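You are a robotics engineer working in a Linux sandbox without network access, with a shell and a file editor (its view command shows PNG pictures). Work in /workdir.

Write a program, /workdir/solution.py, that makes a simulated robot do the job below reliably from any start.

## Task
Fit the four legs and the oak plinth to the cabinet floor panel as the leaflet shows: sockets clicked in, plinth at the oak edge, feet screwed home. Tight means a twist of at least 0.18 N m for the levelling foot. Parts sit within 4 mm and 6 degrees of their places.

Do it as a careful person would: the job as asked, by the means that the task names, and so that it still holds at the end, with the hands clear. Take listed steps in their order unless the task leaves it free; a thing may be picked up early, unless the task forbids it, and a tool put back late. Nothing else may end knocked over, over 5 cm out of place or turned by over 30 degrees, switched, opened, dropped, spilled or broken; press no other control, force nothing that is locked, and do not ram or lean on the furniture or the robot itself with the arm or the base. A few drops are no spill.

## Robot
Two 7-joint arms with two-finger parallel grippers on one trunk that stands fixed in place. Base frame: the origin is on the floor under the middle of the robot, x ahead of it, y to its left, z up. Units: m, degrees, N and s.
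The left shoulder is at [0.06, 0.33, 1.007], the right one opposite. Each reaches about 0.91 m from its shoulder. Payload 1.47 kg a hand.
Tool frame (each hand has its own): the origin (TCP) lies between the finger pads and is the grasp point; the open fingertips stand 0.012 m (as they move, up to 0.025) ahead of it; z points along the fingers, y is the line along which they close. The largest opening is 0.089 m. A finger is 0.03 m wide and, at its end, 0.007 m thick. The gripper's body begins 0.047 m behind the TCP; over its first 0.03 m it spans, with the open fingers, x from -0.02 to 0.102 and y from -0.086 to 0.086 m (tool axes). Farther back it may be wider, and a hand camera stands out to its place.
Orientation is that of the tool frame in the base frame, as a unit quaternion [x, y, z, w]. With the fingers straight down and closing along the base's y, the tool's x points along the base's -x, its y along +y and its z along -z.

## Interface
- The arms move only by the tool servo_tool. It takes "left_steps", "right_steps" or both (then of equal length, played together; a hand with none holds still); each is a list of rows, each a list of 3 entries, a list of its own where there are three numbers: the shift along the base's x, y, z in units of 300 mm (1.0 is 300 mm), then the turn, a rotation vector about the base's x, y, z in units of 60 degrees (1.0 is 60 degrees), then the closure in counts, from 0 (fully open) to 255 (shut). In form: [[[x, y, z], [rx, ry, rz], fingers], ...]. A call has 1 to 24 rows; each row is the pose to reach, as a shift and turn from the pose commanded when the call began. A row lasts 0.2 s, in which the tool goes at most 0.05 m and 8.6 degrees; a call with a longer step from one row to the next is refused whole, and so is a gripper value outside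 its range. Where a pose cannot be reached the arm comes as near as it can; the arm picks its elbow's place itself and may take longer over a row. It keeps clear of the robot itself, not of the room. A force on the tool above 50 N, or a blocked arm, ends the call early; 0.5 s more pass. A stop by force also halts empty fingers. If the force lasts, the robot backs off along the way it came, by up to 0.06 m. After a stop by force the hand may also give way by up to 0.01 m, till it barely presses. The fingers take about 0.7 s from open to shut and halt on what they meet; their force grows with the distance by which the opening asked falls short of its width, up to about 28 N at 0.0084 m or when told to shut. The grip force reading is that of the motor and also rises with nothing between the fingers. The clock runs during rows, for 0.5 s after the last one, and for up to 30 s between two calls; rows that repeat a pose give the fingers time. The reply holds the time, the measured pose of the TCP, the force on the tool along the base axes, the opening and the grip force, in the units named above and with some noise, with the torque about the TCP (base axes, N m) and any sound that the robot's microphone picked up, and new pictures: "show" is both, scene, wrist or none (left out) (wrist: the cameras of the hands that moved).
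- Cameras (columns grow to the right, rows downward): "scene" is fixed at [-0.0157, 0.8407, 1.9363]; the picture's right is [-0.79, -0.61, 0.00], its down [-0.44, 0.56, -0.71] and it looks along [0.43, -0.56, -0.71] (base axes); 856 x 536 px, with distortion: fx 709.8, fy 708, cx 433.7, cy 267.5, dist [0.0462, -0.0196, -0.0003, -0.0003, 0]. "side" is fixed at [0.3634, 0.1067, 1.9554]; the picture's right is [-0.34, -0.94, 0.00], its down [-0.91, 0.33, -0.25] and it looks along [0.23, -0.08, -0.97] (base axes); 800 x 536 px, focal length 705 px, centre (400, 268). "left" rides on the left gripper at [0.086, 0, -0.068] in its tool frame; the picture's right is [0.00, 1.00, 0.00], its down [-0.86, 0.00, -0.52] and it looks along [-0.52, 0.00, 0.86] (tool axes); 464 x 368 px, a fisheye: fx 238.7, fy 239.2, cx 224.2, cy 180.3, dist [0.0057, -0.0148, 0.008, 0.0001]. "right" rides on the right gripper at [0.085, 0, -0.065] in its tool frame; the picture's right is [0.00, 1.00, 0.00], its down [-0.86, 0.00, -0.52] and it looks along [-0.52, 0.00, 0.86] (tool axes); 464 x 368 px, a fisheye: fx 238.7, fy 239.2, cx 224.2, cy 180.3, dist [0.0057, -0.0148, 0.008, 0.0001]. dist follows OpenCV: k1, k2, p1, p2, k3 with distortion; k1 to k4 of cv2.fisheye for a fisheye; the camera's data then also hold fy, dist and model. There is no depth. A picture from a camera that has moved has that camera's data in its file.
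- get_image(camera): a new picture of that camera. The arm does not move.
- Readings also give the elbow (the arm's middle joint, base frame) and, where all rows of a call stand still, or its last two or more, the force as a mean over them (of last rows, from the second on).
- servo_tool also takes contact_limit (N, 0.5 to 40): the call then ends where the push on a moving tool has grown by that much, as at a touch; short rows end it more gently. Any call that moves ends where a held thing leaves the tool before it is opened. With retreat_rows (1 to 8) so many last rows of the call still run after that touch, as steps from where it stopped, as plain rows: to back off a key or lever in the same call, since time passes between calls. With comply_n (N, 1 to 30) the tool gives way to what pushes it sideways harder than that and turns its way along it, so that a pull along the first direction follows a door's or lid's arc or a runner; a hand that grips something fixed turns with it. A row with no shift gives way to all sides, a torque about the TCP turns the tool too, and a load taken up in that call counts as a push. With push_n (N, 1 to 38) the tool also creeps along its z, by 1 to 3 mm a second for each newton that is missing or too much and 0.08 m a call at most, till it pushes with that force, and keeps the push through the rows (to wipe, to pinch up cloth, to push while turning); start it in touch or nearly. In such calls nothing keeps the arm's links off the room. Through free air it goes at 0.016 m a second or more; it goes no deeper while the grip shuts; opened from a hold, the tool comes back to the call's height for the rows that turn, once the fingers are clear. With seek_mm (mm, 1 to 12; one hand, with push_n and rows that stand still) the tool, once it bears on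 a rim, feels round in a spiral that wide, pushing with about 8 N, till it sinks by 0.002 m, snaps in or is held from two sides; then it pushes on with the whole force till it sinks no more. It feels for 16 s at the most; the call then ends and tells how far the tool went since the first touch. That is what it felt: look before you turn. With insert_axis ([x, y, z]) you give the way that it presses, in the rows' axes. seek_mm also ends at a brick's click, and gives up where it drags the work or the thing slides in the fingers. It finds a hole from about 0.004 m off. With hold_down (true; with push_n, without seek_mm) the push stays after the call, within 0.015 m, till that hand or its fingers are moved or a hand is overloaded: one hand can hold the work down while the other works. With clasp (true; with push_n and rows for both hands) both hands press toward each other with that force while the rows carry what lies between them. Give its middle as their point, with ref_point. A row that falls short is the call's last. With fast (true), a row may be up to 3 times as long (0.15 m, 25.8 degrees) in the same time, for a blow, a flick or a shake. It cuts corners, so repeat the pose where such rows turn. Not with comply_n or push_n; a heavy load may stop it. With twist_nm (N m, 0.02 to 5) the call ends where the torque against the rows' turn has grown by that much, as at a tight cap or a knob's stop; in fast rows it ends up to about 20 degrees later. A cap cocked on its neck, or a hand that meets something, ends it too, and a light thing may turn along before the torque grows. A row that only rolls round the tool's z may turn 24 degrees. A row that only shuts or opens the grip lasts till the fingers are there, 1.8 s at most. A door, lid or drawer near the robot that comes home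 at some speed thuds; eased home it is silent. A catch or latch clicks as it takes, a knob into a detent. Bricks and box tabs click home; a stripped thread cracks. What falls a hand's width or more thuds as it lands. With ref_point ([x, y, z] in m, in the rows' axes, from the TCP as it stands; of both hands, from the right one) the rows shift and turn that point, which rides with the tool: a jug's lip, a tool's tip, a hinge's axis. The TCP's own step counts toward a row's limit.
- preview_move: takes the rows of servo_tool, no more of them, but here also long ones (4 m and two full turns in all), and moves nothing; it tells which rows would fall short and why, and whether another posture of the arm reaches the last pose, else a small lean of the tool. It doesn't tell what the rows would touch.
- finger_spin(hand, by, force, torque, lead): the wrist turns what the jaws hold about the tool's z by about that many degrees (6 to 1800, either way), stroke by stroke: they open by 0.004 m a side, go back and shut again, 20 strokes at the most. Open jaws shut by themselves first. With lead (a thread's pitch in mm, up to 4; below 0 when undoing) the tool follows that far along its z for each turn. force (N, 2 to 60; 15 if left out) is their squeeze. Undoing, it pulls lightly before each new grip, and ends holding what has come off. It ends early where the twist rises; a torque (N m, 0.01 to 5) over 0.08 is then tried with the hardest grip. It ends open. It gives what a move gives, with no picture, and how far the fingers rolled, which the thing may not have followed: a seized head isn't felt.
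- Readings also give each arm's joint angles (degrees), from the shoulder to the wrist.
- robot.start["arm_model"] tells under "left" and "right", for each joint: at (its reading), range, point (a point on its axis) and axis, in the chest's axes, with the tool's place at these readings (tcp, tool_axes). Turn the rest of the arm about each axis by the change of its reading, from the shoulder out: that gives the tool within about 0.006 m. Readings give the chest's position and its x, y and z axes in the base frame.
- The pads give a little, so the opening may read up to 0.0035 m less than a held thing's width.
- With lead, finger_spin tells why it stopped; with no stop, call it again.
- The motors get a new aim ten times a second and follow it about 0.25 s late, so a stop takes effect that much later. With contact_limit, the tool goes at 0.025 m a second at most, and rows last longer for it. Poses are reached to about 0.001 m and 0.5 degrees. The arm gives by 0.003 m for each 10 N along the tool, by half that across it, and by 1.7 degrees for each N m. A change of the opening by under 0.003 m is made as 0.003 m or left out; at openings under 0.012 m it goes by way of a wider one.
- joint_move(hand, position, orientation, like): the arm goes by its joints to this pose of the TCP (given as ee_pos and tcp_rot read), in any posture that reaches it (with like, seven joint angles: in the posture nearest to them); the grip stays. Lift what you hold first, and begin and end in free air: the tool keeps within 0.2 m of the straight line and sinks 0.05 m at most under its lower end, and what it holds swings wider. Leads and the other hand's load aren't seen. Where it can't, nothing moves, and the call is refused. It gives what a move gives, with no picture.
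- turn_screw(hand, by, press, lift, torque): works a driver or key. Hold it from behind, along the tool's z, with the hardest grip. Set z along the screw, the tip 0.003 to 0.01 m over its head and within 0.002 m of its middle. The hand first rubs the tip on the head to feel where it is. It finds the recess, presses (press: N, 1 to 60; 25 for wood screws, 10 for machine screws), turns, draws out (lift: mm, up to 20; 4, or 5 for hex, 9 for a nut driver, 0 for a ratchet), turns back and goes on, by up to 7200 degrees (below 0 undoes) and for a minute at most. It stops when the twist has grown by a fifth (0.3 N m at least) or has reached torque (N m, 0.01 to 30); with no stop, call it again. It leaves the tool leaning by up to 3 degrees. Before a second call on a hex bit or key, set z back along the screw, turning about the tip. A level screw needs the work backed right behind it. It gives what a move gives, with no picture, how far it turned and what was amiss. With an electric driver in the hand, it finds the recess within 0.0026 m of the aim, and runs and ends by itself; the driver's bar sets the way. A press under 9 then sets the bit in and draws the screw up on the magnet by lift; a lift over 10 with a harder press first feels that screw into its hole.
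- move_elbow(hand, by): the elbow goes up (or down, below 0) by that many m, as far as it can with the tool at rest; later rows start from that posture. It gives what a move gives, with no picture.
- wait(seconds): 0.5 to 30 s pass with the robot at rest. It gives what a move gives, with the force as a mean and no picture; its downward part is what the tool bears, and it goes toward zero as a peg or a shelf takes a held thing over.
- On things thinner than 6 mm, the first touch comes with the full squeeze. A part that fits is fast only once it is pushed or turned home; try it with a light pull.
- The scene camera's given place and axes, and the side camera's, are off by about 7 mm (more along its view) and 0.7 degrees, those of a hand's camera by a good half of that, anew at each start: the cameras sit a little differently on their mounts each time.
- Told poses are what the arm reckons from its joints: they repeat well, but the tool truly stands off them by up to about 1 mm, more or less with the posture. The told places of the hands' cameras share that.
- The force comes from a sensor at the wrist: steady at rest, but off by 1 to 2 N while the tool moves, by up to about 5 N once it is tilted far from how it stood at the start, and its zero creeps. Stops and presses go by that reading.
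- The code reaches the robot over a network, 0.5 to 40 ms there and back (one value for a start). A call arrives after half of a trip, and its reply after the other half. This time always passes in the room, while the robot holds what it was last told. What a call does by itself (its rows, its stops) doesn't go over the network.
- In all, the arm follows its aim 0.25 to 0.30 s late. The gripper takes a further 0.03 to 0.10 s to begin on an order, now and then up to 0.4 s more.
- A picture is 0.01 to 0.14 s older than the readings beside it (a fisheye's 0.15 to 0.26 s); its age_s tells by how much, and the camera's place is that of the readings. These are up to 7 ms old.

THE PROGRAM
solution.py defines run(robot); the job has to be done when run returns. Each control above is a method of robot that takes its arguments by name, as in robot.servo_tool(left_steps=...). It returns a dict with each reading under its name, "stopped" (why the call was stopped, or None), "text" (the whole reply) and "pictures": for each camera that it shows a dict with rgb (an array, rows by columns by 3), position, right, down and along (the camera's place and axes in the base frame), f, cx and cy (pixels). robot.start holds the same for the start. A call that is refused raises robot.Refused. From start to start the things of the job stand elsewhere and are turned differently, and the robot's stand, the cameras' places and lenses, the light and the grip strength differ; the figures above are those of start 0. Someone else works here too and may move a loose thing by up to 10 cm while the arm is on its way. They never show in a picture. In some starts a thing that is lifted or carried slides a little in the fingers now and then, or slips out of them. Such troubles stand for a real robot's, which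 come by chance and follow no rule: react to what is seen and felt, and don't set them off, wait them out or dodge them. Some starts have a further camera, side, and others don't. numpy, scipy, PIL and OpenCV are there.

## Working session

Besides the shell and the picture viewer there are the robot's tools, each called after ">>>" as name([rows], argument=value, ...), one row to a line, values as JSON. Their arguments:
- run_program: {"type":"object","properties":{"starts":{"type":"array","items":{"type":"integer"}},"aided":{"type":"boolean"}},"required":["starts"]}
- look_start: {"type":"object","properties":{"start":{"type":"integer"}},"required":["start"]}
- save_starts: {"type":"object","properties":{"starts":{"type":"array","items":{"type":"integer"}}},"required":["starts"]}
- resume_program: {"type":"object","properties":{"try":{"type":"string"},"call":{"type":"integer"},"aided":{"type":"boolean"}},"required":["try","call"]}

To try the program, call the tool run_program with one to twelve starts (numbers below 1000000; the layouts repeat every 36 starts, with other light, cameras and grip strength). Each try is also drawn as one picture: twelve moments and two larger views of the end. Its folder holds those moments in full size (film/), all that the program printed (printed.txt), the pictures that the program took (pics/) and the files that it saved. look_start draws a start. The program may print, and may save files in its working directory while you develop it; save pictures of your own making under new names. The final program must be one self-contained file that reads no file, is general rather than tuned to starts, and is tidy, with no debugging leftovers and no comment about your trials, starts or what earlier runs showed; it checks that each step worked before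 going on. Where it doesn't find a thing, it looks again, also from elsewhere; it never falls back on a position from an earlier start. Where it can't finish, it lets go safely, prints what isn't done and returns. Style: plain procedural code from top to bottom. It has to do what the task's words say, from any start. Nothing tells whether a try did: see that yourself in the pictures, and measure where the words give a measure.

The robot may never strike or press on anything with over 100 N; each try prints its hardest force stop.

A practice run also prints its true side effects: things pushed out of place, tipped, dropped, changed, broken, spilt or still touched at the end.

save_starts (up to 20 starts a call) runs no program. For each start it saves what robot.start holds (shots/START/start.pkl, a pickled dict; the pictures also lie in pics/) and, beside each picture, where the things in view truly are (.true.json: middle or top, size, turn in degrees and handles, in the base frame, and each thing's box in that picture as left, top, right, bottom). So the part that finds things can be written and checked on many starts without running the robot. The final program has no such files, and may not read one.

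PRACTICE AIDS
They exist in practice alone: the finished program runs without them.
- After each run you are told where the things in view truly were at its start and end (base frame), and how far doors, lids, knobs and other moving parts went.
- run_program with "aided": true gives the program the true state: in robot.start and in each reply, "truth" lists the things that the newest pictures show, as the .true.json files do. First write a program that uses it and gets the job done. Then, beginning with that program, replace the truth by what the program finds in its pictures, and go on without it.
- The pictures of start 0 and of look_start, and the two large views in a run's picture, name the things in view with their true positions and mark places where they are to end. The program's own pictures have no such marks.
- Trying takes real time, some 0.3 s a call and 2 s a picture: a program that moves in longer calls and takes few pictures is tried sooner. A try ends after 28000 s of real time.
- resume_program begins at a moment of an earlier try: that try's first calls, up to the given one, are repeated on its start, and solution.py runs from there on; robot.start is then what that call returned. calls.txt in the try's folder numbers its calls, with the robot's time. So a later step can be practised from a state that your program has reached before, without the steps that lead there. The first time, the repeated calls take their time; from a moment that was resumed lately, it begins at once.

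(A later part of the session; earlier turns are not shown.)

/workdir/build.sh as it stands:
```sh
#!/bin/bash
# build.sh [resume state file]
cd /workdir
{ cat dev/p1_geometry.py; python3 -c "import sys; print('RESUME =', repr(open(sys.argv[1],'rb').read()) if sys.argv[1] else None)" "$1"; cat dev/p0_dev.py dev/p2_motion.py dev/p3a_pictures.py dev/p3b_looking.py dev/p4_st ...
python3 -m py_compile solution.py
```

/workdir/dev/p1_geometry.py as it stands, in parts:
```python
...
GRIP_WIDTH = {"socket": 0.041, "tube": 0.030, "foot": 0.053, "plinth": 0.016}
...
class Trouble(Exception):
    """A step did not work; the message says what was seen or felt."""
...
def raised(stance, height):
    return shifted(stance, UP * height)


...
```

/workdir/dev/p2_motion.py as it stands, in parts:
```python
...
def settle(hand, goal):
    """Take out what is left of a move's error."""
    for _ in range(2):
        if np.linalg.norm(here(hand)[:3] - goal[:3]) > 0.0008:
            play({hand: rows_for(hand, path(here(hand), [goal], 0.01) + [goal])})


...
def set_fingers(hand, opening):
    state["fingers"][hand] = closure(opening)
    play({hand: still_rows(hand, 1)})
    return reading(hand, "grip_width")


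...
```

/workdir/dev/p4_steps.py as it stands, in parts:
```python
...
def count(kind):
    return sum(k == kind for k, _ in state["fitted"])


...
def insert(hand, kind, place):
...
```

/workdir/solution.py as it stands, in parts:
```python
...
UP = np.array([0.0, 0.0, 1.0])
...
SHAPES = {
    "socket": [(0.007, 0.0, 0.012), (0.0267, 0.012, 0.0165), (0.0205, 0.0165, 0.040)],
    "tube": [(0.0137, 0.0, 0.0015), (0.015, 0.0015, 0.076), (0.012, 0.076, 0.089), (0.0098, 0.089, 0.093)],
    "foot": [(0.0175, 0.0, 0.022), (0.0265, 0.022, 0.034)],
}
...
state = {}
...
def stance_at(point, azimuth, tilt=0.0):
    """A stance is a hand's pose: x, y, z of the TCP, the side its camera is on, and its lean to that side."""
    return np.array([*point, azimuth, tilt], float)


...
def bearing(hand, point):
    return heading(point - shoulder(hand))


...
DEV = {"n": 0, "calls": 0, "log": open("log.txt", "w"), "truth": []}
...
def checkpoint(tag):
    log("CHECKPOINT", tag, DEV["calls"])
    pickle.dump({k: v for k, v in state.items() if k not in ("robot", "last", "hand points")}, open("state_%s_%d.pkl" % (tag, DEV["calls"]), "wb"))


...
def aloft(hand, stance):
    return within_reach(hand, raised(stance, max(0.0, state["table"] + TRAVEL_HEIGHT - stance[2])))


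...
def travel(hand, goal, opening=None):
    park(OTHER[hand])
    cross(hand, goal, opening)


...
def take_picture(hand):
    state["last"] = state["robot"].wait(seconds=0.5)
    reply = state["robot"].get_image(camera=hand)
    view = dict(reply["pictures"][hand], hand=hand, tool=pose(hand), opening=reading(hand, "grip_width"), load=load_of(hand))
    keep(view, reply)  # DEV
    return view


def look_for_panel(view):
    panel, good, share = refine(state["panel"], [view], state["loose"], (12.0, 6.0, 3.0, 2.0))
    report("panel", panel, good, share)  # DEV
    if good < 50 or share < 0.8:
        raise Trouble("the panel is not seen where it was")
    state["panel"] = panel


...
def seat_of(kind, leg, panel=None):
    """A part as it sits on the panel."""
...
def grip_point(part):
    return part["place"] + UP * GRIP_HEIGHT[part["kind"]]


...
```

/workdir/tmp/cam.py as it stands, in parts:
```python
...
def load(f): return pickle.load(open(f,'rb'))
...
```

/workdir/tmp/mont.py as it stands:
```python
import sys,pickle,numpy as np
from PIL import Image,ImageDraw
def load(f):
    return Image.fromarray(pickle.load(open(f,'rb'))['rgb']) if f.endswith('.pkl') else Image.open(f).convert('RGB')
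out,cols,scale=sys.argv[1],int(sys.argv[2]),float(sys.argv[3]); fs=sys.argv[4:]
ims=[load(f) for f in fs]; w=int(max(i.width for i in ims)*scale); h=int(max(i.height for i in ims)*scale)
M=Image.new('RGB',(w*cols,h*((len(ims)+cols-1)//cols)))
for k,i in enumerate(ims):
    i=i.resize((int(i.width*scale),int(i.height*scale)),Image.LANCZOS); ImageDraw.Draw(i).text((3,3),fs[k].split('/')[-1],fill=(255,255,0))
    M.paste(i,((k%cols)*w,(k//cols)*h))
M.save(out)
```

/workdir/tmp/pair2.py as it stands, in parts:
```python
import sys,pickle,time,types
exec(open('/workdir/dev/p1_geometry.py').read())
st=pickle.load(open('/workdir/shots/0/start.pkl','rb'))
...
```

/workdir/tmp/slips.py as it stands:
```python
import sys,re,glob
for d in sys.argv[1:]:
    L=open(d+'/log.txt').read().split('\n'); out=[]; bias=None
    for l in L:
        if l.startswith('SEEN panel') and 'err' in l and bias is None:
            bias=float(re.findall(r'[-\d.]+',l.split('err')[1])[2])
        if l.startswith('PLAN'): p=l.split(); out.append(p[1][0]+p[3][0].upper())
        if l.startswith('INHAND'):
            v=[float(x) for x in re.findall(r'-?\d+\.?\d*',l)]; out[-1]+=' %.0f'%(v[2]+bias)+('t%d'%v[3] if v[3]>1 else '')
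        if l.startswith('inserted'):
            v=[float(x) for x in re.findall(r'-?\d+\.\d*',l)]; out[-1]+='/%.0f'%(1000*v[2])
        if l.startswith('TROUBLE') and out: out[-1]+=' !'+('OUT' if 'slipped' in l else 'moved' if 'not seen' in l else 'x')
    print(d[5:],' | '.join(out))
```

```bash
cd /workdir && cat > tmp/sub.py <<'EOF'
def sub(path, a, b, n=1):
    path='/workdir/dev/'+{'g':'p1_geometry','m':'p2_motion','p':'p3a_pictures','l':'p3b_looking','s':'p4_steps','d':'p0_dev'}.get(path,path)+'.py'
    s=open(path).read()
    assert s.count(a)>=1, (path, a)
    if n==1: assert s.count(a)==1, (path, a, s.count(a))
    open(path,'w').write(s.replace(a,b))
EOF
python3 - <<'EOF'
import sys; sys.path.insert(0,'tmp')
from sub import sub
sub('g','GRIP_HEIGHT = {"socket": 0.047, "tube": 0.072, "foot": 0.038, "plinth": 0.062}','GRIP_HEIGHT = {"socket": 0.047, "tube": 0.062, "foot": 0.031, "plinth": 0.050}')
sub('s','''    settle(holder, hold)
    if abs(set_fingers(holder, 0.0) - GRIP_WIDTH["tube"]) > 0.003:
        raise Trouble("the fingers did not close on the tube")
''','''    grip_tube(holder, hold)
''')
sub('s','''def tighten(leg):''','''def grip_tube(holder, hold):
    """The fingers just fit between the plinth's ring and the foot's skirt; the opening tells if they are on either."""
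    for _ in range(3):
        settle(holder, hold)
        width = set_fingers(holder, 0.0)
        if abs(width - GRIP_WIDTH["tube"]) < 0.003:
            return
        set_fingers(holder, 0.046)
        hold = raised(hold, 0.002 if width > 0.038 else -0.002)
    raise Trouble("the fingers did not close on the tube")


def tighten(leg):''')
sub('s','UP * 0.068)','UP * 0.0685)')
EOF
grep -n "grip_point\|GRIP_HEIGHT\|LOOK_FROM\|RISE" dev/p4_steps.py | cut -c1-170; cd tmp && time python3 planall.py
```

```text
30:def grip_point(part):
31:    return part["place"] + UP * GRIP_HEIGHT[part["kind"]]
42:    kind, point = part["kind"], grip_point(part)
49:        spare = min(spare_reach(hand, stance), spare_reach(hand, raised(stance, RISE[kind])))
104:    point, best = grip_point(seat_of("foot", leg)), (0.0, None)
121:    travel(hand, raised(grasp, RISE[kind]), open_for(kind))
122:    move(hand, raised(grasp, LOOK_FROM[kind]))
124:    grasp = stance_at(grip_point(part), grasp[3] + wrap(heading(part["axes"][:, 0]) - turn), grasp[4])
132:    part["in hand"] = thing(kind, (grasp[:3] - UP * GRIP_HEIGHT[kind] - position) @ axes, axes.T @ part["axes"])
136:    move(hand, raised(grasp, RISE[kind]), step=0.02)
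142:    move(hand, within_reach(hand, raised(here(hand), RISE[kind])), step=0.025)
148:    travel(hand, raised(place, RISE[kind]))
162:    place = stance_at(grip_point(seat_of(kind, leg)), place[3] + panel_turn() - turn, place[4])
164:    move(hand, aloft(hand, place), raised(place, RISE[kind]), over, step=0.03)
207:        height = 0.064 if kind == "tube" else GRIP_HEIGHT[kind] + SEAT[kind]
215:        cross(hand, raised(goal, RISE[kind]), open_for(kind))
251:    point = grip_point(seat_of("foot", leg))
254:    point = grip_point(seat_of("foot", leg)) - UP * 0.004
 0  0L00/21 1L25/21 2L25/21 3R32/12 1R00/30 0L00/18 3R15/30 2L25/30 S[ 0.0  0.0  0.0] 0R00/15 0R00/25 1R00/25 3R15/21 2R32/19 5.9s
 1  0L00/19 1L15/22 2L15/22 3R32/17 0L00/18 2L15/30 1L15/28 3R15/30 S[ 0.0  0.0 -0.0] 0R00/15 0R00/25 1R00/25 3R00/25 2R25/20 6.8s
 2  0L00/21 1L15/20 2L25/21 3L39/20 3R00/22 0L00/15 1L15/30 2R25/30 S[ 0.0  0.0 -0.0] 0R00/15 0R00/25 1R00/25 3R00/25 2R25/20 6.9s
18  0L15/21 1L32/19 2L32/21 S[ 0.0 -25.5  0.0] 3L32/13 3R00/22 0L00/30 1L00/16 2L00/30 S[ 0.0  0.0  0.0] 0R00/15 0R00/25 1R00/25 3R00/25 2R39/19 8.2s
29  0L00/15 2L25/19 1L32/21 S[ 0.0 -44.9 -0.0] 3L25/09 0L00/26 3R15/15 1L15/30 2L15/30 S[ 0.0  0.0  0.0] 0R00/15 0R00/25 1R00/25 3R00/25 2R32/19 6.8s
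real	4m0.479s
user	3m55.983s
sys	0m0.244s
```

```bash
cd /workdir && python3 - <<'EOF'
import sys; sys.path.insert(0,'tmp')
from sub import sub
sub('g','LOOK_FROM = {"socket": 0.030, "tube": 0.055, "foot": 0.030, "plinth": 0.055}','LOOK_FROM = {"socket": 0.030, "tube": 0.062, "foot": 0.036, "plinth": 0.065}')
sub('s','''def open_for(kind):''','''def foot_top(leg):
    return seat_of("foot", leg)["place"] + UP * SHAPES["foot"][-1][2]


def open_for(kind):''')
sub('s','point, best = grip_point(seat_of("foot", leg)), (0.0, None)','point, best = foot_top(leg) + UP * 0.004, (0.0, None)')
sub('s','''    point = grip_point(seat_of("foot", leg))
    travel(hand, aloft(hand, stance_at(point, bearing(hand, point) + 60.0)), 0.067)
    look_for_panel(take_picture(hand))
    point = grip_point(seat_of("foot", leg)) - UP * 0.004
    start = stance_at(point, bearing(hand, point) + 120.0)
''','''    ahead = bearing(hand, foot_top(leg))
    travel(hand, aloft(hand, stance_at(foot_top(leg), ahead + 60.0)), 0.067)
    look_for_panel(take_picture(hand))
    start = stance_at(foot_top(leg), ahead + 120.0)
''')
sub('s','''            checkpoint(len(state["fitted"]))  # DEV
''','''            checkpoint(len(state["fitted"]))  # DEV
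            if len(state["fitted"]) >= DEV["stop"]: return  # DEV
''')
sub('d','"truth": []}','"truth": [], "stop": 99}')
EOF
./build.sh && echo 'DEV["stop"] = 13' >> solution.py
```

```text
(no output)
```

>>> run_program(starts=[104,100,107,54,110,111,112,114,115,117,118,120], aided=true)

```text
start 104: the program ran to its end; ended at 486 s after 315 calls; force stops 0; side effects: none; picture: runs/022_start104/film.png
truly, at the start (base frame, m): cabinet floor panel middle [0.699, -0.081, 0.749], turned -78.0 degrees; leg tube middle [0.567, 0.161, 0.787], turned -84.0 degrees; leg tube middle [0.567, 0.226, 0.787], turned -83.0 degrees; leg tube middle [0.558, 0.297, 0.787], turned -111.0 degrees; leg tube middle [0.615, 0.388, 0.787], turned -58.0 degrees; oak plinth middle [0.715, -0.419, 0.788], turned 0.0 degrees; leg socket middle [0.682, 0.283, 0.766], turned -90.0 degrees; levelling foot middle [0.583, -0.336, 0.757], turned -98.0 degrees; leg socket middle [0.682, 0.197, 0.766], turned -90.0 degrees; levelling foot middle [0.664, -0.309, 0.757], turned -77.0 degrees; leg socket middle [0.768, 0.283, 0.766], turned -90.0 degrees; levelling foot middle [0.757, -0.326, 0.757], turned -93.0 degrees; leg socket middle [0.768, 0.197, 0.766], turned -90.0 degrees; levelling foot middle [0.895, -0.304, 0.757], turned -99.0 degrees
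truly, at the end (base frame, m): cabinet floor panel middle [0.632, -0.017, 0.749], turned -90.0 degrees; leg tube middle [0.696, -0.112, 0.811], turned -125.0 degrees; leg tube middle [0.571, -0.111, 0.811], turned -139.0 degrees; leg tube middle [0.572, 0.079, 0.811], turned -119.0 degrees; leg tube middle [0.696, 0.077, 0.811], turned -101.0 degrees; oak plinth middle [0.714, -0.405, 0.767], turned 0.0 degrees; leg socket middle [0.572, 0.079, 0.766], turned -132.0 degrees; levelling foot middle [0.583, -0.336, 0.757], turned -98.0 degrees; leg socket middle [0.695, -0.112, 0.766], turned -141.0 degrees; levelling foot middle [0.664, -0.309, 0.757], turned -77.0 degrees; leg socket middle [0.571, -0.111, 0.766], turned -140.0 degrees; levelling foot middle [0.757, -0.326, 0.757], turned -93.0 degrees; leg socket middle [0.696, 0.078, 0.766], turned -115.0 degrees; levelling foot middle [0.895, -0.304, 0.757], turned -99.0 degrees
the plinth slipped out of the right hand; looking again
no loose plinth is to be seen; looking again
no loose plinth is to be seen; looking again
Not done: 1 x plinth, 4 x foot, 4 x tight

start 100: the program ran to its end; ended at 534 s after 323 calls; force stops 0; side effects: none; picture: runs/022_start100/film.png
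truly, at the start (base frame, m): cabinet floor panel middle [0.729, -0.067, 0.749], turned -104.0 degrees; leg tube middle [0.608, 0.154, 0.787], turned -103.0 degrees; leg tube middle [0.549, 0.181, 0.787], turned -113.0 degrees; leg tube middle [0.548, 0.291, 0.787], turned -107.0 degrees; leg tube middle [0.6, 0.337, 0.787], turned -101.0 degrees; oak plinth middle [0.715, -0.419, 0.788], turned 0.0 degrees; leg socket middle [0.682, 0.283, 0.766], turned -90.0 degrees; levelling foot middle [0.572, -0.309, 0.757], turned -91.0 degrees; leg socket middle [0.682, 0.197, 0.766], turned -90.0 degrees; levelling foot middle [0.652, -0.318, 0.757], turned -78.0 degrees; leg socket middle [0.768, 0.283, 0.766], turned -90.0 degrees; levelling foot middle [0.741, -0.315, 0.757], turned -64.0 degrees; leg socket middle [0.768, 0.197, 0.766], turned -90.0 degrees; levelling foot middle [0.893, -0.29, 0.757], turned -95.0 degrees
truly, at the end (base frame, m): cabinet floor panel middle [0.631, -0.02, 0.749], turned -92.0 degrees; leg tube middle [0.692, -0.118, 0.811], turned -121.0 degrees; leg tube middle [0.568, -0.113, 0.811], turned -126.0 degrees; leg tube middle [0.698, 0.072, 0.811], turned -54.0 degrees; leg tube middle [0.574, 0.076, 0.811], turned -120.0 degrees; oak plinth middle [0.556, -0.018, 0.798], turned -92.0 degrees; leg socket middle [0.575, 0.077, 0.766], turned -101.0 degrees; levelling foot middle [0.574, 0.076, 0.869], turned -60.0 degrees; leg socket middle [0.692, -0.118, 0.766], turned -155.0 degrees; levelling foot middle [0.692, -0.118, 0.869], turned -60.0 degrees; leg socket middle [0.699, 0.072, 0.766], turned -68.0 degrees; levelling foot middle [0.568, -0.113, 0.869], turned -48.0 degrees; leg socket middle [0.568, -0.113, 0.766], turned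 -107.0 degrees; levelling foot middle [0.698, 0.072, 0.869], turned -92.0 degrees; leaflet middle [1.045, 0.018, 0.873], turned -87.0 degrees

start 107: the program ran to its end; ended at 529 s after 333 calls; force stops 0; side effects: none; picture: runs/022_start107/film.png
truly, at the start (base frame, m): cabinet floor panel middle [0.698, -0.09, 0.749], turned -85.0 degrees; leg tube middle [0.563, 0.124, 0.787], turned -91.0 degrees; leg tube middle [0.56, 0.231, 0.787], turned -113.0 degrees; leg tube middle [0.571, 0.179, 0.787], turned -82.0 degrees; leg tube middle [0.615, 0.347, 0.787], turned -100.0 degrees; oak plinth middle [0.715, -0.419, 0.788], turned 0.0 degrees; leg socket middle [0.682, 0.283, 0.766], turned -90.0 degrees; levelling foot middle [0.593, -0.327, 0.757], turned -96.0 degrees; leg socket middle [0.682, 0.197, 0.766], turned -90.0 degrees; levelling foot middle [0.677, -0.308, 0.757], turned -94.0 degrees; leg socket middle [0.768, 0.283, 0.766], turned -90.0 degrees; levelling foot middle [0.752, -0.3, 0.757], turned -90.0 degrees; leg socket middle [0.768, 0.197, 0.766], turned -90.0 degrees; levelling foot middle [0.869, -0.299, 0.757], turned -97.0 degrees
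truly, at the end (base frame, m): cabinet floor panel middle [0.697, -0.089, 0.749], turned -85.0 degrees; leg tube middle [0.646, -0.189, 0.811], turned -130.0 degrees; leg tube middle [0.77, -0.178, 0.811], turned -149.0 degrees; leg tube middle [0.698, -0.126, 0.805], turned -144.0 degrees; leg tube middle [0.629, 0.0, 0.811], turned -131.0 degrees; oak plinth middle [0.715, -0.419, 0.788], turned 0.0 degrees; leg socket middle [0.629, 0.0, 0.766], turned -119.0 degrees; levelling foot middle [0.593, -0.327, 0.757], turned -96.0 degrees; leg socket middle [0.77, -0.178, 0.766], turned -148.0 degrees; levelling foot middle [0.677, -0.308, 0.757], turned -94.0 degrees; leg socket middle [0.646, -0.189, 0.766], turned -128.0 degrees; levelling foot middle [0.752, -0.3, 0.757], turned -90.0 degrees; leg socket middle [0.753, 0.011, 0.766], turned -104.0 degrees; levelling foot middle [0.869, -0.299, 0.757], turned -97.0 degrees
the tube slipped out of the right hand; looking again
no loose tube is to be seen; looking again
no loose tube is to be seen; looking again
no loose tube is to be seen; looking again
Not done: 1 x tube, 1 x plinth, 4 x foot, 4 x tight

start 54: the program ran to its end; ended at 500 s after 327 calls; force stops 0; side effects: none; picture: runs/022_start54/film.png
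truly, at the start (base frame, m): cabinet floor panel middle [0.745, -0.09, 0.749], turned -93.0 degrees; leg tube middle [0.564, 0.139, 0.787], turned -98.0 degrees; leg tube middle [0.613, 0.174, 0.787], turned -96.0 degrees; leg tube middle [0.604, 0.242, 0.787], turned -74.0 degrees; leg tube middle [0.641, 0.386, 0.787], turned -103.0 degrees; oak plinth middle [0.715, -0.419, 0.788], turned 0.0 degrees; leg socket middle [0.682, 0.283, 0.766], turned -90.0 degrees; levelling foot middle [0.587, -0.326, 0.757], turned -81.0 degrees; leg socket middle [0.682, 0.197, 0.766], turned -90.0 degrees; levelling foot middle [0.669, -0.305, 0.757], turned -94.0 degrees; leg socket middle [0.768, 0.283, 0.766], turned -90.0 degrees; levelling foot middle [0.754, -0.327, 0.757], turned -109.0 degrees; leg socket middle [0.768, 0.197, 0.766], turned -90.0 degrees; levelling foot middle [0.899, -0.317, 0.757], turned -106.0 degrees
truly, at the end (base frame, m): cabinet floor panel middle [0.631, -0.018, 0.749], turned -91.0 degrees; leg tube middle [0.694, -0.114, 0.811], turned -126.0 degrees; leg tube middle [0.57, -0.112, 0.811], turned -102.0 degrees; leg tube middle [0.696, 0.076, 0.811], turned -88.0 degrees; leg tube middle [0.573, 0.079, 0.811], turned -137.0 degrees; oak plinth middle [0.556, -0.017, 0.798], turned -91.0 degrees; leg socket middle [0.694, -0.113, 0.766], turned -123.0 degrees; levelling foot middle [0.573, 0.079, 0.869], turned -37.0 degrees; leg socket middle [0.572, 0.078, 0.766], turned -103.0 degrees; levelling foot middle [0.694, -0.114, 0.869], turned -77.0 degrees; leg socket middle [0.57, -0.112, 0.766], turned -94.0 degrees; levelling foot middle [0.57, -0.112, 0.869], turned -85.0 degrees; leg socket middle [0.696, 0.077, 0.766], turned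 -71.0 degrees; levelling foot middle [0.696, 0.076, 0.869], turned -93.0 degrees; leaflet middle [1.036, -0.019, 0.873], turned -80.0 degrees

start 110: the program ran to its end; ended at 522 s after 326 calls; force stops 0; side effects: none; picture: runs/022_start110/film.png
truly, at the start (base frame, m): cabinet floor panel middle [0.675, -0.076, 0.749], turned -100.0 degrees; leg tube middle [0.556, 0.133, 0.787], turned -83.0 degrees; leg tube middle [0.602, 0.214, 0.787], turned -78.0 degrees; leg tube middle [0.59, 0.288, 0.787], turned -117.0 degrees; leg tube middle [0.633, 0.351, 0.787], turned -72.0 degrees; oak plinth middle [0.715, -0.419, 0.788], turned 0.0 degrees; leg socket middle [0.682, 0.283, 0.766], turned -90.0 degrees; levelling foot middle [0.584, -0.303, 0.757], turned -83.0 degrees; leg socket middle [0.682, 0.197, 0.766], turned -90.0 degrees; levelling foot middle [0.682, -0.295, 0.757], turned -89.0 degrees; leg socket middle [0.768, 0.283, 0.766], turned -90.0 degrees; levelling foot middle [0.758, -0.322, 0.757], turned -83.0 degrees; leg socket middle [0.768, 0.197, 0.766], turned -90.0 degrees; levelling foot middle [0.836, -0.331, 0.757], turned -92.0 degrees
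truly, at the end (base frame, m): cabinet floor panel middle [0.631, -0.017, 0.749], turned -91.0 degrees; leg tube middle [0.692, -0.114, 0.811], turned -103.0 degrees; leg tube middle [0.697, 0.077, 0.811], turned -91.0 degrees; leg tube middle [0.568, -0.111, 0.811], turned -125.0 degrees; leg tube middle [0.573, 0.079, 0.811], turned -91.0 degrees; oak plinth middle [0.556, -0.015, 0.798], turned -91.0 degrees; leg socket middle [0.573, 0.079, 0.766], turned -108.0 degrees; levelling foot middle [0.573, 0.079, 0.869], turned -47.0 degrees; leg socket middle [0.569, -0.11, 0.766], turned -112.0 degrees; levelling foot middle [0.692, -0.114, 0.869], turned -73.0 degrees; leg socket middle [0.697, 0.077, 0.766], turned -103.0 degrees; levelling foot middle [0.568, -0.111, 0.869], turned -60.0 degrees; leg socket middle [0.693, -0.113, 0.766], turned -68.0 degrees; levelling foot middle [0.697, 0.077, 0.869], turned -60.0 degrees; leaflet middle [1.02, -0.053, 0.873], turned -97.0 degrees

start 111: the program ran to its end; ended at 472 s after 312 calls; force stops 0; side effects: none; picture: runs/022_start111/film.png
truly, at the start (base frame, m): cabinet floor panel middle [0.681, -0.072, 0.749], turned -85.0 degrees; leg tube middle [0.655, 0.129, 0.787], turned -122.0 degrees; leg tube middle [0.598, 0.136, 0.787], turned -111.0 degrees; leg tube middle [0.56, 0.19, 0.787], turned -94.0 degrees; leg tube middle [0.636, 0.403, 0.787], turned -65.0 degrees; oak plinth middle [0.715, -0.419, 0.788], turned 0.0 degrees; leg socket middle [0.682, 0.283, 0.766], turned -90.0 degrees; levelling foot middle [0.575, -0.317, 0.757], turned -90.0 degrees; leg socket middle [0.682, 0.197, 0.766], turned -90.0 degrees; levelling foot middle [0.658, -0.326, 0.757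], turned -58.0 degrees; leg socket middle [0.768, 0.283, 0.766], turned -90.0 degrees; levelling foot middle [0.755, -0.322, 0.757], turned -67.0 degrees; leg socket middle [0.768, 0.197, 0.766], turned -90.0 degrees; levelling foot middle [0.876, -0.327, 0.757], turned -102.0 degrees
truly, at the end (base frame, m): cabinet floor panel middle [0.632, -0.018, 0.749], turned -91.0 degrees; leg tube middle [0.57, -0.112, 0.811], turned -150.0 degrees; leg tube middle [0.573, 0.078, 0.811], turned -124.0 degrees; leg tube middle [0.694, -0.113, 0.811], turned -132.0 degrees; leg tube middle [0.698, 0.077, 0.811], turned -103.0 degrees; oak plinth middle [0.557, -0.016, 0.798], turned -91.0 degrees; leg socket middle [0.573, 0.078, 0.766], turned -124.0 degrees; levelling foot middle [0.573, 0.078, 0.869], turned -53.0 degrees; leg socket middle [0.695, -0.114, 0.766], turned -59.0 degrees; levelling foot middle [0.57, -0.112, 0.869], turned -36.0 degrees; leg socket middle [0.571, -0.112, 0.766], turned -135.0 degrees; levelling foot middle [0.694, -0.113, 0.869], turned -49.0 degrees; leg socket middle [0.697, 0.076, 0.766], turned -109.0 degrees; levelling foot middle [0.698, 0.077, 0.869], turned -69.0 degrees; leaflet middle [0.985, -0.024, 0.873], turned -73.0 degrees

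start 112: the program ran to its end; ended at 491 s after 311 calls; force stops 0; side effects: none; picture: runs/022_start112/film.png
truly, at the start (base frame, m): cabinet floor panel middle [0.688, -0.077, 0.749], turned -101.0 degrees; leg tube middle [0.581, 0.141, 0.787], turned -109.0 degrees; leg tube middle [0.593, 0.228, 0.787], turned -112.0 degrees; leg tube middle [0.584, 0.293, 0.787], turned -70.0 degrees; leg tube middle [0.686, 0.378, 0.787], turned -82.0 degrees; oak plinth middle [0.715, -0.419, 0.788], turned 0.0 degrees; leg socket middle [0.682, 0.283, 0.766], turned -90.0 degrees; levelling foot middle [0.573, -0.335, 0.757], turned -108.0 degrees; leg socket middle [0.682, 0.197, 0.766], turned -90.0 degrees; levelling foot middle [0.658, -0.311, 0.757], turned -84.0 degrees; leg socket middle [0.768, 0.283, 0.766], turned -90.0 degrees; levelling foot middle [0.747, -0.309, 0.757], turned -82.0 degrees; leg socket middle [0.768, 0.197, 0.766], turned -90.0 degrees; levelling foot middle [0.845, -0.333, 0.757], turned -65.0 degrees
truly, at the end (base frame, m): cabinet floor panel middle [0.633, -0.02, 0.749], turned -91.0 degrees; leg tube middle [0.695, -0.115, 0.811], turned -128.0 degrees; leg tube middle [0.699, 0.075, 0.811], turned -124.0 degrees; leg tube middle [0.571, -0.114, 0.811], turned -65.0 degrees; leg tube middle [0.574, 0.076, 0.811], turned -101.0 degrees; oak plinth middle [0.558, -0.019, 0.798], turned -91.0 degrees; leg socket middle [0.574, 0.076, 0.766], turned -105.0 degrees; levelling foot middle [0.574, 0.076, 0.869], turned -66.0 degrees; leg socket middle [0.695, -0.116, 0.766], turned 173.0 degrees; levelling foot middle [0.695, -0.115, 0.869], turned -67.0 degrees; leg socket middle [0.698, 0.074,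 0.766], turned -101.0 degrees; levelling foot middle [0.571, -0.114, 0.869], turned -60.0 degrees; leg socket middle [0.571, -0.114, 0.766], turned -111.0 degrees; levelling foot middle [0.699, 0.075, 0.869], turned -33.0 degrees; leaflet middle [1.041, -0.062, 0.873], turned -98.0 degrees

start 114: the program ran to its end; ended at 483 s after 315 calls; force stops 0; side effects: none; picture: runs/022_start114/film.png
truly, at the start (base frame, m): cabinet floor panel middle [0.706, -0.088, 0.749], turned -80.0 degrees; leg tube middle [0.572, 0.164, 0.787], turned -114.0 degrees; leg tube middle [0.602, 0.227, 0.787], turned -73.0 degrees; leg tube middle [0.587, 0.287, 0.787], turned -115.0 degrees; leg tube middle [0.716, 0.393, 0.787], turned -90.0 degrees; oak plinth middle [0.715, -0.419, 0.788], turned 0.0 degrees; leg socket middle [0.682, 0.283, 0.766], turned -90.0 degrees; levelling foot middle [0.56, -0.301, 0.757], turned -89.0 degrees; leg socket middle [0.682, 0.197, 0.766], turned -90.0 degrees; levelling foot middle [0.646, -0.318, 0.757], turned -55.0 degrees; leg socket middle [0.768, 0.283, 0.766], turned -90.0 degrees; levelling foot middle [0.728, -0.307, 0.757], turned -87.0 degrees; leg socket middle [0.768, 0.197, 0.766], turned -90.0 degrees; levelling foot middle [0.823, -0.329, 0.757], turned -89.0 degrees
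truly, at the end (base frame, m): cabinet floor panel middle [0.632, -0.016, 0.749], turned -90.0 degrees; leg tube middle [0.695, -0.112, 0.811], turned -155.0 degrees; leg tube middle [0.571, -0.111, 0.811], turned -120.0 degrees; leg tube middle [0.696, 0.079, 0.811], turned -106.0 degrees; leg tube middle [0.572, 0.079, 0.811], turned -136.0 degrees; oak plinth middle [0.556, -0.016, 0.798], turned -90.0 degrees; leg socket middle [0.573, 0.079, 0.766], turned -129.0 degrees; levelling foot middle [0.571, -0.111, 0.869], turned -69.0 degrees; leg socket middle [0.695, -0.112, 0.766], turned 136.0 degrees; levelling foot middle [0.572, 0.079, 0.869], turned -18.0 degrees; leg socket middle [0.571, -0.111, 0.766], turned -140.0 degrees; levelling foot middle [0.695, -0.112, 0.869], turned -69.0 degrees; leg socket middle [0.697, 0.078, 0.766], turned -113.0 degrees; levelling foot middle [0.696, 0.079, 0.869], turned -57.0 degrees; leaflet middle [1.038, -0.14, 0.873], turned -103.0 degrees

start 115: the program ran to its end; ended at 470 s after 295 calls; force stops 0; side effects: none; picture: runs/022_start115/film.png
truly, at the start (base frame, m): cabinet floor panel middle [0.721, -0.073, 0.749], turned -74.0 degrees; leg tube middle [0.582, 0.143, 0.787], turned -112.0 degrees; leg tube middle [0.555, 0.212, 0.787], turned -117.0 degrees; leg tube middle [0.6, 0.299, 0.787], turned -82.0 degrees; leg tube middle [0.707, 0.382, 0.787], turned -117.0 degrees; oak plinth middle [0.715, -0.419, 0.788], turned 0.0 degrees; leg socket middle [0.682, 0.283, 0.766], turned -90.0 degrees; levelling foot middle [0.583, -0.31, 0.757], turned -116.0 degrees; leg socket middle [0.682, 0.197, 0.766], turned -90.0 degrees; levelling foot middle [0.67, -0.295, 0.757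], turned -93.0 degrees; leg socket middle [0.768, 0.283, 0.766], turned -90.0 degrees; levelling foot middle [0.755, -0.328, 0.757], turned -111.0 degrees; leg socket middle [0.768, 0.197, 0.766], turned -90.0 degrees; levelling foot middle [0.837, -0.326, 0.757], turned -86.0 degrees
truly, at the end (base frame, m): cabinet floor panel middle [0.634, -0.019, 0.749], turned -92.0 degrees; leg tube middle [0.696, -0.116, 0.811], turned -154.0 degrees; leg tube middle [0.571, -0.112, 0.811], turned 161.0 degrees; leg tube middle [0.576, 0.077, 0.811], turned -125.0 degrees; leg tube middle [0.701, 0.073, 0.811], turned -162.0 degrees; oak plinth middle [0.733, -0.387, 0.769], turned -9.0 degrees; leg socket middle [0.577, 0.077, 0.766], turned -137.0 degrees; levelling foot middle [0.583, -0.31, 0.757], turned -116.0 degrees; leg socket middle [0.695, -0.116, 0.766], turned -154.0 degrees; levelling foot middle [0.67, -0.295, 0.757], turned -93.0 degrees; leg socket middle [0.701, 0.074, 0.766], turned -128.0 degrees; levelling foot middle [0.755, -0.328, 0.757], turned -111.0 degrees; leg socket middle [0.571, -0.113, 0.766], turned -106.0 degrees; levelling foot middle [0.837, -0.326, 0.757], turned -86.0 degrees
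the plinth slipped out of the right hand; looking again
no plinth can be brought to its place; looking again
no plinth can be brought to its place; looking again
Not done: 1 x plinth, 4 x foot, 4 x tight

start 117: the program ran to its end; ended at 496 s after 314 calls; force stops 0; side effects: none; picture: runs/022_start117/film.png
truly, at the start (base frame, m): cabinet floor panel middle [0.698, -0.082, 0.749], turned -78.0 degrees; leg tube middle [0.57, 0.129, 0.787], turned -87.0 degrees; leg tube middle [0.588, 0.178, 0.787], turned -86.0 degrees; leg tube middle [0.578, 0.284, 0.787], turned -76.0 degrees; leg tube middle [0.645, 0.373, 0.787], turned -80.0 degrees; oak plinth middle [0.715, -0.419, 0.788], turned 0.0 degrees; leg socket middle [0.682, 0.283, 0.766], turned -90.0 degrees; levelling foot middle [0.582, -0.312, 0.757], turned -82.0 degrees; leg socket middle [0.682, 0.197, 0.766], turned -90.0 degrees; levelling foot middle [0.659, -0.33, 0.757], turned -90.0 degrees; leg socket middle [0.768, 0.283, 0.766], turned -90.0 degrees; levelling foot middle [0.755, -0.337, 0.757], turned -82.0 degrees; leg socket middle [0.768, 0.197, 0.766], turned -90.0 degrees; levelling foot middle [0.833, -0.322, 0.757], turned -84.0 degrees
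truly, at the end (base frame, m): cabinet floor panel middle [0.632, -0.018, 0.749], turned -90.0 degrees; leg tube middle [0.571, -0.113, 0.811], turned -128.0 degrees; leg tube middle [0.696, -0.113, 0.811], turned -125.0 degrees; leg tube middle [0.697, 0.077, 0.811], turned -109.0 degrees; leg tube middle [0.573, 0.077, 0.811], turned -127.0 degrees; oak plinth middle [0.557, -0.018, 0.798], turned -91.0 degrees; leg socket middle [0.573, 0.078, 0.766], turned -132.0 degrees; levelling foot middle [0.571, -0.113, 0.869], turned -59.0 degrees; leg socket middle [0.696, -0.113, 0.766], turned -149.0 degrees; levelling foot middle [0.696, -0.113, 0.869], turned -71.0 degrees; leg socket middle [0.697, 0.077, 0.766], turned -124.0 degrees; levelling foot middle [0.573, 0.077, 0.869], turned -41.0 degrees; leg socket middle [0.572, -0.112, 0.766], turned -133.0 degrees; levelling foot middle [0.697, 0.077, 0.869], turned -52.0 degrees; leaflet middle [1.003, -0.144, 0.873], turned -83.0 degrees

start 118: the program ran to its end; ended at 473 s after 314 calls; force stops 0; side effects: none; picture: runs/022_start118/film.png
truly, at the start (base frame, m): cabinet floor panel middle [0.713, -0.063, 0.749], turned -82.0 degrees; leg tube middle [0.618, 0.139, 0.787], turned -109.0 degrees; leg tube middle [0.615, 0.235, 0.787], turned -86.0 degrees; leg tube middle [0.556, 0.251, 0.787], turned -95.0 degrees; leg tube middle [0.624, 0.396, 0.787], turned -106.0 degrees; oak plinth middle [0.715, -0.419, 0.788], turned 0.0 degrees; leg socket middle [0.682, 0.283, 0.766], turned -90.0 degrees; levelling foot middle [0.569, -0.297, 0.757], turned -84.0 degrees; leg socket middle [0.682, 0.197, 0.766], turned -90.0 degrees; levelling foot middle [0.646, -0.278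, 0.757], turned -99.0 degrees; leg socket middle [0.768, 0.283, 0.766], turned -90.0 degrees; levelling foot middle [0.742, -0.33, 0.757], turned -115.0 degrees; leg socket middle [0.768, 0.197, 0.766], turned -90.0 degrees; levelling foot middle [0.853, -0.289, 0.757], turned -91.0 degrees
truly, at the end (base frame, m): cabinet floor panel middle [0.633, -0.015, 0.749], turned -90.0 degrees; leg tube middle [0.572, -0.11, 0.811], turned -141.0 degrees; leg tube middle [0.697, 0.08, 0.811], turned -109.0 degrees; leg tube middle [0.696, -0.111, 0.811], turned -140.0 degrees; leg tube middle [0.573, 0.079, 0.811], turned -148.0 degrees; oak plinth middle [0.557, -0.016, 0.798], turned -90.0 degrees; leg socket middle [0.573, 0.08, 0.766], turned -124.0 degrees; levelling foot middle [0.573, 0.079, 0.869], turned -49.0 degrees; leg socket middle [0.697, -0.111, 0.766], turned -155.0 degrees; levelling foot middle [0.696, -0.111, 0.869], turned -86.0 degrees; leg socket middle [0.573, -0.11, 0.766], turned -134.0 degrees; levelling foot middle [0.572, -0.11, 0.869], turned -91.0 degrees; leg socket middle [0.697, 0.079, 0.766], turned -110.0 degrees; levelling foot middle [0.697, 0.08, 0.869], turned -62.0 degrees; leaflet middle [1.024, -0.072, 0.873], turned -81.0 degrees

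start 120: the program ran to its end; ended at 510 s after 313 calls; force stops 0; side effects: none; picture: runs/022_start120/film.png
truly, at the start (base frame, m): cabinet floor panel middle [0.674, -0.08, 0.749], turned -99.0 degrees; leg tube middle [0.664, 0.127, 0.787], turned -107.0 degrees; leg tube middle [0.559, 0.173, 0.787], turned -125.0 degrees; leg tube middle [0.596, 0.243, 0.787], turned -103.0 degrees; leg tube middle [0.584, 0.311, 0.787], turned -97.0 degrees; oak plinth middle [0.715, -0.419, 0.788], turned 0.0 degrees; leg socket middle [0.682, 0.283, 0.766], turned -90.0 degrees; levelling foot middle [0.588, -0.341, 0.757], turned -92.0 degrees; leg socket middle [0.682, 0.197, 0.766], turned -90.0 degrees; levelling foot middle [0.661, -0.317, 0.757], turned -83.0 degrees; leg socket middle [0.768, 0.283, 0.766], turned -90.0 degrees; levelling foot middle [0.742, -0.342, 0.757], turned -89.0 degrees; leg socket middle [0.768, 0.197, 0.766], turned -90.0 degrees; levelling foot middle [0.895, -0.313, 0.757], turned -60.0 degrees
truly, at the end (base frame, m): cabinet floor panel middle [0.635, -0.019, 0.749], turned -91.0 degrees; leg tube middle [0.697, -0.115, 0.811], turned -126.0 degrees; leg tube middle [0.574, -0.113, 0.811], turned -140.0 degrees; leg tube middle [0.701, 0.075, 0.811], turned -115.0 degrees; leg tube middle [0.577, 0.077, 0.811], turned -86.0 degrees; oak plinth middle [0.561, -0.017, 0.798], turned -92.0 degrees; leg socket middle [0.577, 0.078, 0.766], turned -109.0 degrees; levelling foot middle [0.574, -0.113, 0.869], turned -68.0 degrees; leg socket middle [0.701, 0.075, 0.766], turned -55.0 degrees; levelling foot middle [0.697, -0.115, 0.869], turned -66.0 degrees; leg socket middle [0.573, -0.112,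 0.766], turned -123.0 degrees; levelling foot middle [0.577, 0.077, 0.869], turned -50.0 degrees; leg socket middle [0.697, -0.115, 0.766], turned -70.0 degrees; levelling foot middle [0.701, 0.075, 0.869], turned -49.0 degrees; leaflet middle [0.97, -0.012, 0.873], turned -80.0 degrees
```

```bash
cd /workdir; python3 tmp/slips.py runs/022*; for s in 104 115 107; do echo == $s; grep -m1 -B3 TROUBLE runs/022_start$s/log.txt | cut -c1-220; grep TILTED runs/022_start$s/log.txt | sort | uniq -c; done; python3 tmp/mont.py tmp/m.png 3 0.7 $(for s in 104 115 107; do ls runs/022_start$s/film/* | tail -1; done); ls runs/022_start104/film
```

```text
022_start100 sL -0/-5 | sL -0/-2 | sL -0/0 | sR -0/-0 | tL 0/2 | tR 0/5 | tL -0/0 | tL 0/-0 | pR 0/0 | fR 0/-0 | fR 0/1 | fR 1/0 | fR 0/4
022_start104 sL -0/-6 | sL -0/-3 | sL 0/0 | sR -1/-0 | tL -0/1 | tL 1/0 | tR -1/-0 | tR 0/0 | pR !OUT !x !x
022_start107 sL -0/-5 | sL -0/-2 | sL -0/0 | sR 1/-1 | tL -0/-0 | tR 1/0 | tR !OUT | tR 0/-0 !x !x !x
022_start110 sL 0/-5 | sL -0/-3 | sL -1/1 | sL 1/-0 | tL 0/-0 | tR 0/5 | tL -0/-0 | tR -0/0 | pR -0/-0 | fR 0/0 | fR 1/0 | fR -0/0 | fR 0/0
022_start111 sL -0/-5 | sL 0/-2 | sL 0/-2 | sL -1/0 | tL 0/-0 | tL -0/-0 | tR 0/0 | tR -0/0 | pR 0/0 | fR 0/0 | fR 0/0 | fR 1/0 | fR 0/1
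022_start112 sL 1/-5 | sL -0/-2 | sL 0/0 | sR 1/-1 | tL 0/0 | tR -0/0 | tL -0/0 | tR -1/0 | pR 0/-0 | fR -5/4 | fR -0/1 | fR 0/0 | fR -0/1
022_start114 sL 0/-5 | sL 0/-2 | sL 1/-0 | sR -0/-0 | tL -0/-1 | tR 0/0 | tL -1/0 | tR -0/4 | pR 0/0 | fR 1/0 | fR 1/1 | fR 0/1 | fR 0/0
022_start115 sL 0/-5 | sL 0/-2 | sL -0/-0 | sR 0/-0 | tL -0/1 | tL 0/0 | tR -0/1 | tR 0/0 | pR !OUT !x !x
022_start117 sL -1/-4 | sL 0/-1 | sL 1/-0 | sR -0/-0 | tR 0/0 | tL -0/1 | tR -0/0 | tL -0/-0 | pR 0/0 | fR 0/-0 | fR -0/0 | fR 0/1 | fR -0/1
022_start118 sL 0/-4 | sL 0/-1 | sL -0/-0 | sR -0/-0 | tL -0/1 | tR -1/0 | tL 0/-0 | tR -0/0 | pR 0/0 | fR 1/1 | fR 0/1 | fR 0/0 | fR 0/1
022_start120 sL -0/-5 | sL 0/-2 | sL 0/-2 | sL -0/-1 | tL -1/-0 | tR 0/0 | tR -0/0 | tR 0/0 | pR -0/0 | fR 0/0 | fR 0/0 | fR 0/0 | fR 0/0
022_start54 sL -0/-2 | sL 0/-0 | sL -0/-0 | sL -0/-0 | tR -0/-0 | tL 0/0 | tL -0/0 | tL 0/1 | pR 0/0 | fR -0/0 | fR 0/0 | fR -0/-0 | fR 0/0
== 104
SEEN part plinth [ 0.7137 -0.4465  0.7486] 90.0 55 0.95 err [-1.3  0.5  0.6] 0.0
  #222 t=347.1 R n=1 [0.7137 -0.4465 0.7983 0.0 0.1] F [0.1, 1.2, 0.0] Tz 0.02 w 0.0161 g 27.9    q 11 54 -33 72 30 62 -25
  #223 t=348.7 R n=5 [0.7137 -0.4472 0.8882 -0.0 0.1] F [-0.3, 0.4, -0.1] Tz 0.0 w 0.0 g 20.1  STOP row 5 (right hand): the held thing left the tool  q 10 48 -34 66 26 73 -22
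TROUBLE the plinth slipped out of the right hand
     24 TILTED plinth [ 0.714 -0.433  0.727] 53
== 115
  #229 t=377.4 R n=1 [0.7150 -0.4466 0.7984 0.0 0.0] F [-1.0, 1.1, 5.6] Tz -0.06 w 0.0159 g 27.6    q 9 54 -31 71 28 63 -24
  #230 t=378.9 R n=5 [0.7148 -0.4474 0.8880 -0.1 -0.1] F [0.0, 0.1, -3.0] Tz -0.01 w 0.0159 g 28.0    q 9 48 -32 65 25 73 -22
  #231 t=380.4 R n=17 [0.7066 -0.4266 0.9608 -4.1 0.0] F [-0.2, 0.4, 0.3] Tz -0.01 w 0.0 g 20.2  STOP row 4 (right hand): the held thing left the tool ['heard: thud'] q 12 44 -36 61 24 82 -16
TROUBLE the plinth slipped out of the right hand
     16 TILTED plinth [ 0.7286 -0.4147  0.729 ] 42
== 107
  #175 t=274.0 R n=1 [0.5709 0.1784 0.8029 85.2 14.9] F [-0.3, 1.0, 0.9] Tz -0.01 w 0.0296 g 28.3    q 47 54 -8 67 22 50 -55
  #176 t=275.4 R n=4 [0.5720 0.1770 0.8714 84.6 15.1] F [0.0, 0.8, -0.2] Tz 0.0 w 0.0296 g 28.3    q 48 49 -10 65 21 57 -53
  #177 t=278.6 R n=15 [0.7236 -0.1851 0.9617 12.6 15.3] F [0.0, 1.7, 0.6] Tz -0.07 w 0.0 g 22.3  STOP row 14 (right hand): the held thing left the tool ['heard: thud'] q 36 34 -33 80 23 56 -13
TROUBLE the tube slipped out of the right hand
00_0s.png
01_27s.png
02_52s.png
03_86s.png
04_111s.png
05_138s.png
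06_165s.png
07_207s.png
08_256s.png
09_322s.png
10_399s.png
11_486s.png
```

```bash
cd /workdir && cat > tmp/pv.py <<'EOF'
import sys,pickle,cv2,numpy as np
out,cols,k=sys.argv[1],int(sys.argv[2]),float(sys.argv[3]); ims=[]
for f in sys.argv[4:]:
    im=pickle.load(open(f,'rb'))['rgb']; im=cv2.resize((255*(im/255.)**0.8).astype(np.uint8),None,fx=k,fy=k,interpolation=cv2.INTER_CUBIC)
    cv2.putText(im,'/'.join(f.split('/')[-2:]),(3,14),0,0.45,(255,255,0),1); ims.append(im)
while len(ims)%cols: ims.append(0*ims[0])
cv2.imwrite(out,np.vstack([np.hstack(ims[i:i+cols]) for i in range(0,len(ims),cols)])[...,::-1])
EOF
for s in 104 115 107; do ls runs/022_start$s/v_*survey* | tail -12 | tr '\n' ' '; echo; done | sed 's/runs.022_start...\///g'
python3 tmp/pv.py tmp/m.png 3 1.15 $(ls runs/022_start104/v_*r_survey* | tail -6 | sed -n '1p;3p') $(ls runs/022_start115/v_*r_survey* | tail -6 | sed -n '1p;3p') $(ls runs/022_start107/v_*r_survey* | tail -6 | sed -n '2p;5p')
```

```text
v_050_l_survey.pkl v_051_l_survey.pkl v_052_r_survey.pkl v_053_r_survey.pkl v_054_l_survey.pkl v_055_l_survey.pkl v_056_r_survey.pkl v_057_r_survey.pkl v_058_l_survey.pkl v_059_l_survey.pkl v_060_r_survey.pkl v_061_r_survey.pkl 
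v_042_l_survey.pkl v_043_l_survey.pkl v_044_r_survey.pkl v_045_r_survey.pkl v_046_l_survey.pkl v_047_l_survey.pkl v_048_r_survey.pkl v_049_r_survey.pkl v_050_l_survey.pkl v_051_l_survey.pkl v_052_r_survey.pkl v_053_r_survey.pkl 
v_058_l_survey.pkl v_059_l_survey.pkl v_060_r_survey.pkl v_061_r_survey.pkl v_062_l_survey.pkl v_063_l_survey.pkl v_064_r_survey.pkl v_065_r_survey.pkl v_066_l_survey.pkl v_067_l_survey.pkl v_068_r_survey.pkl v_069_r_survey.pkl 
```

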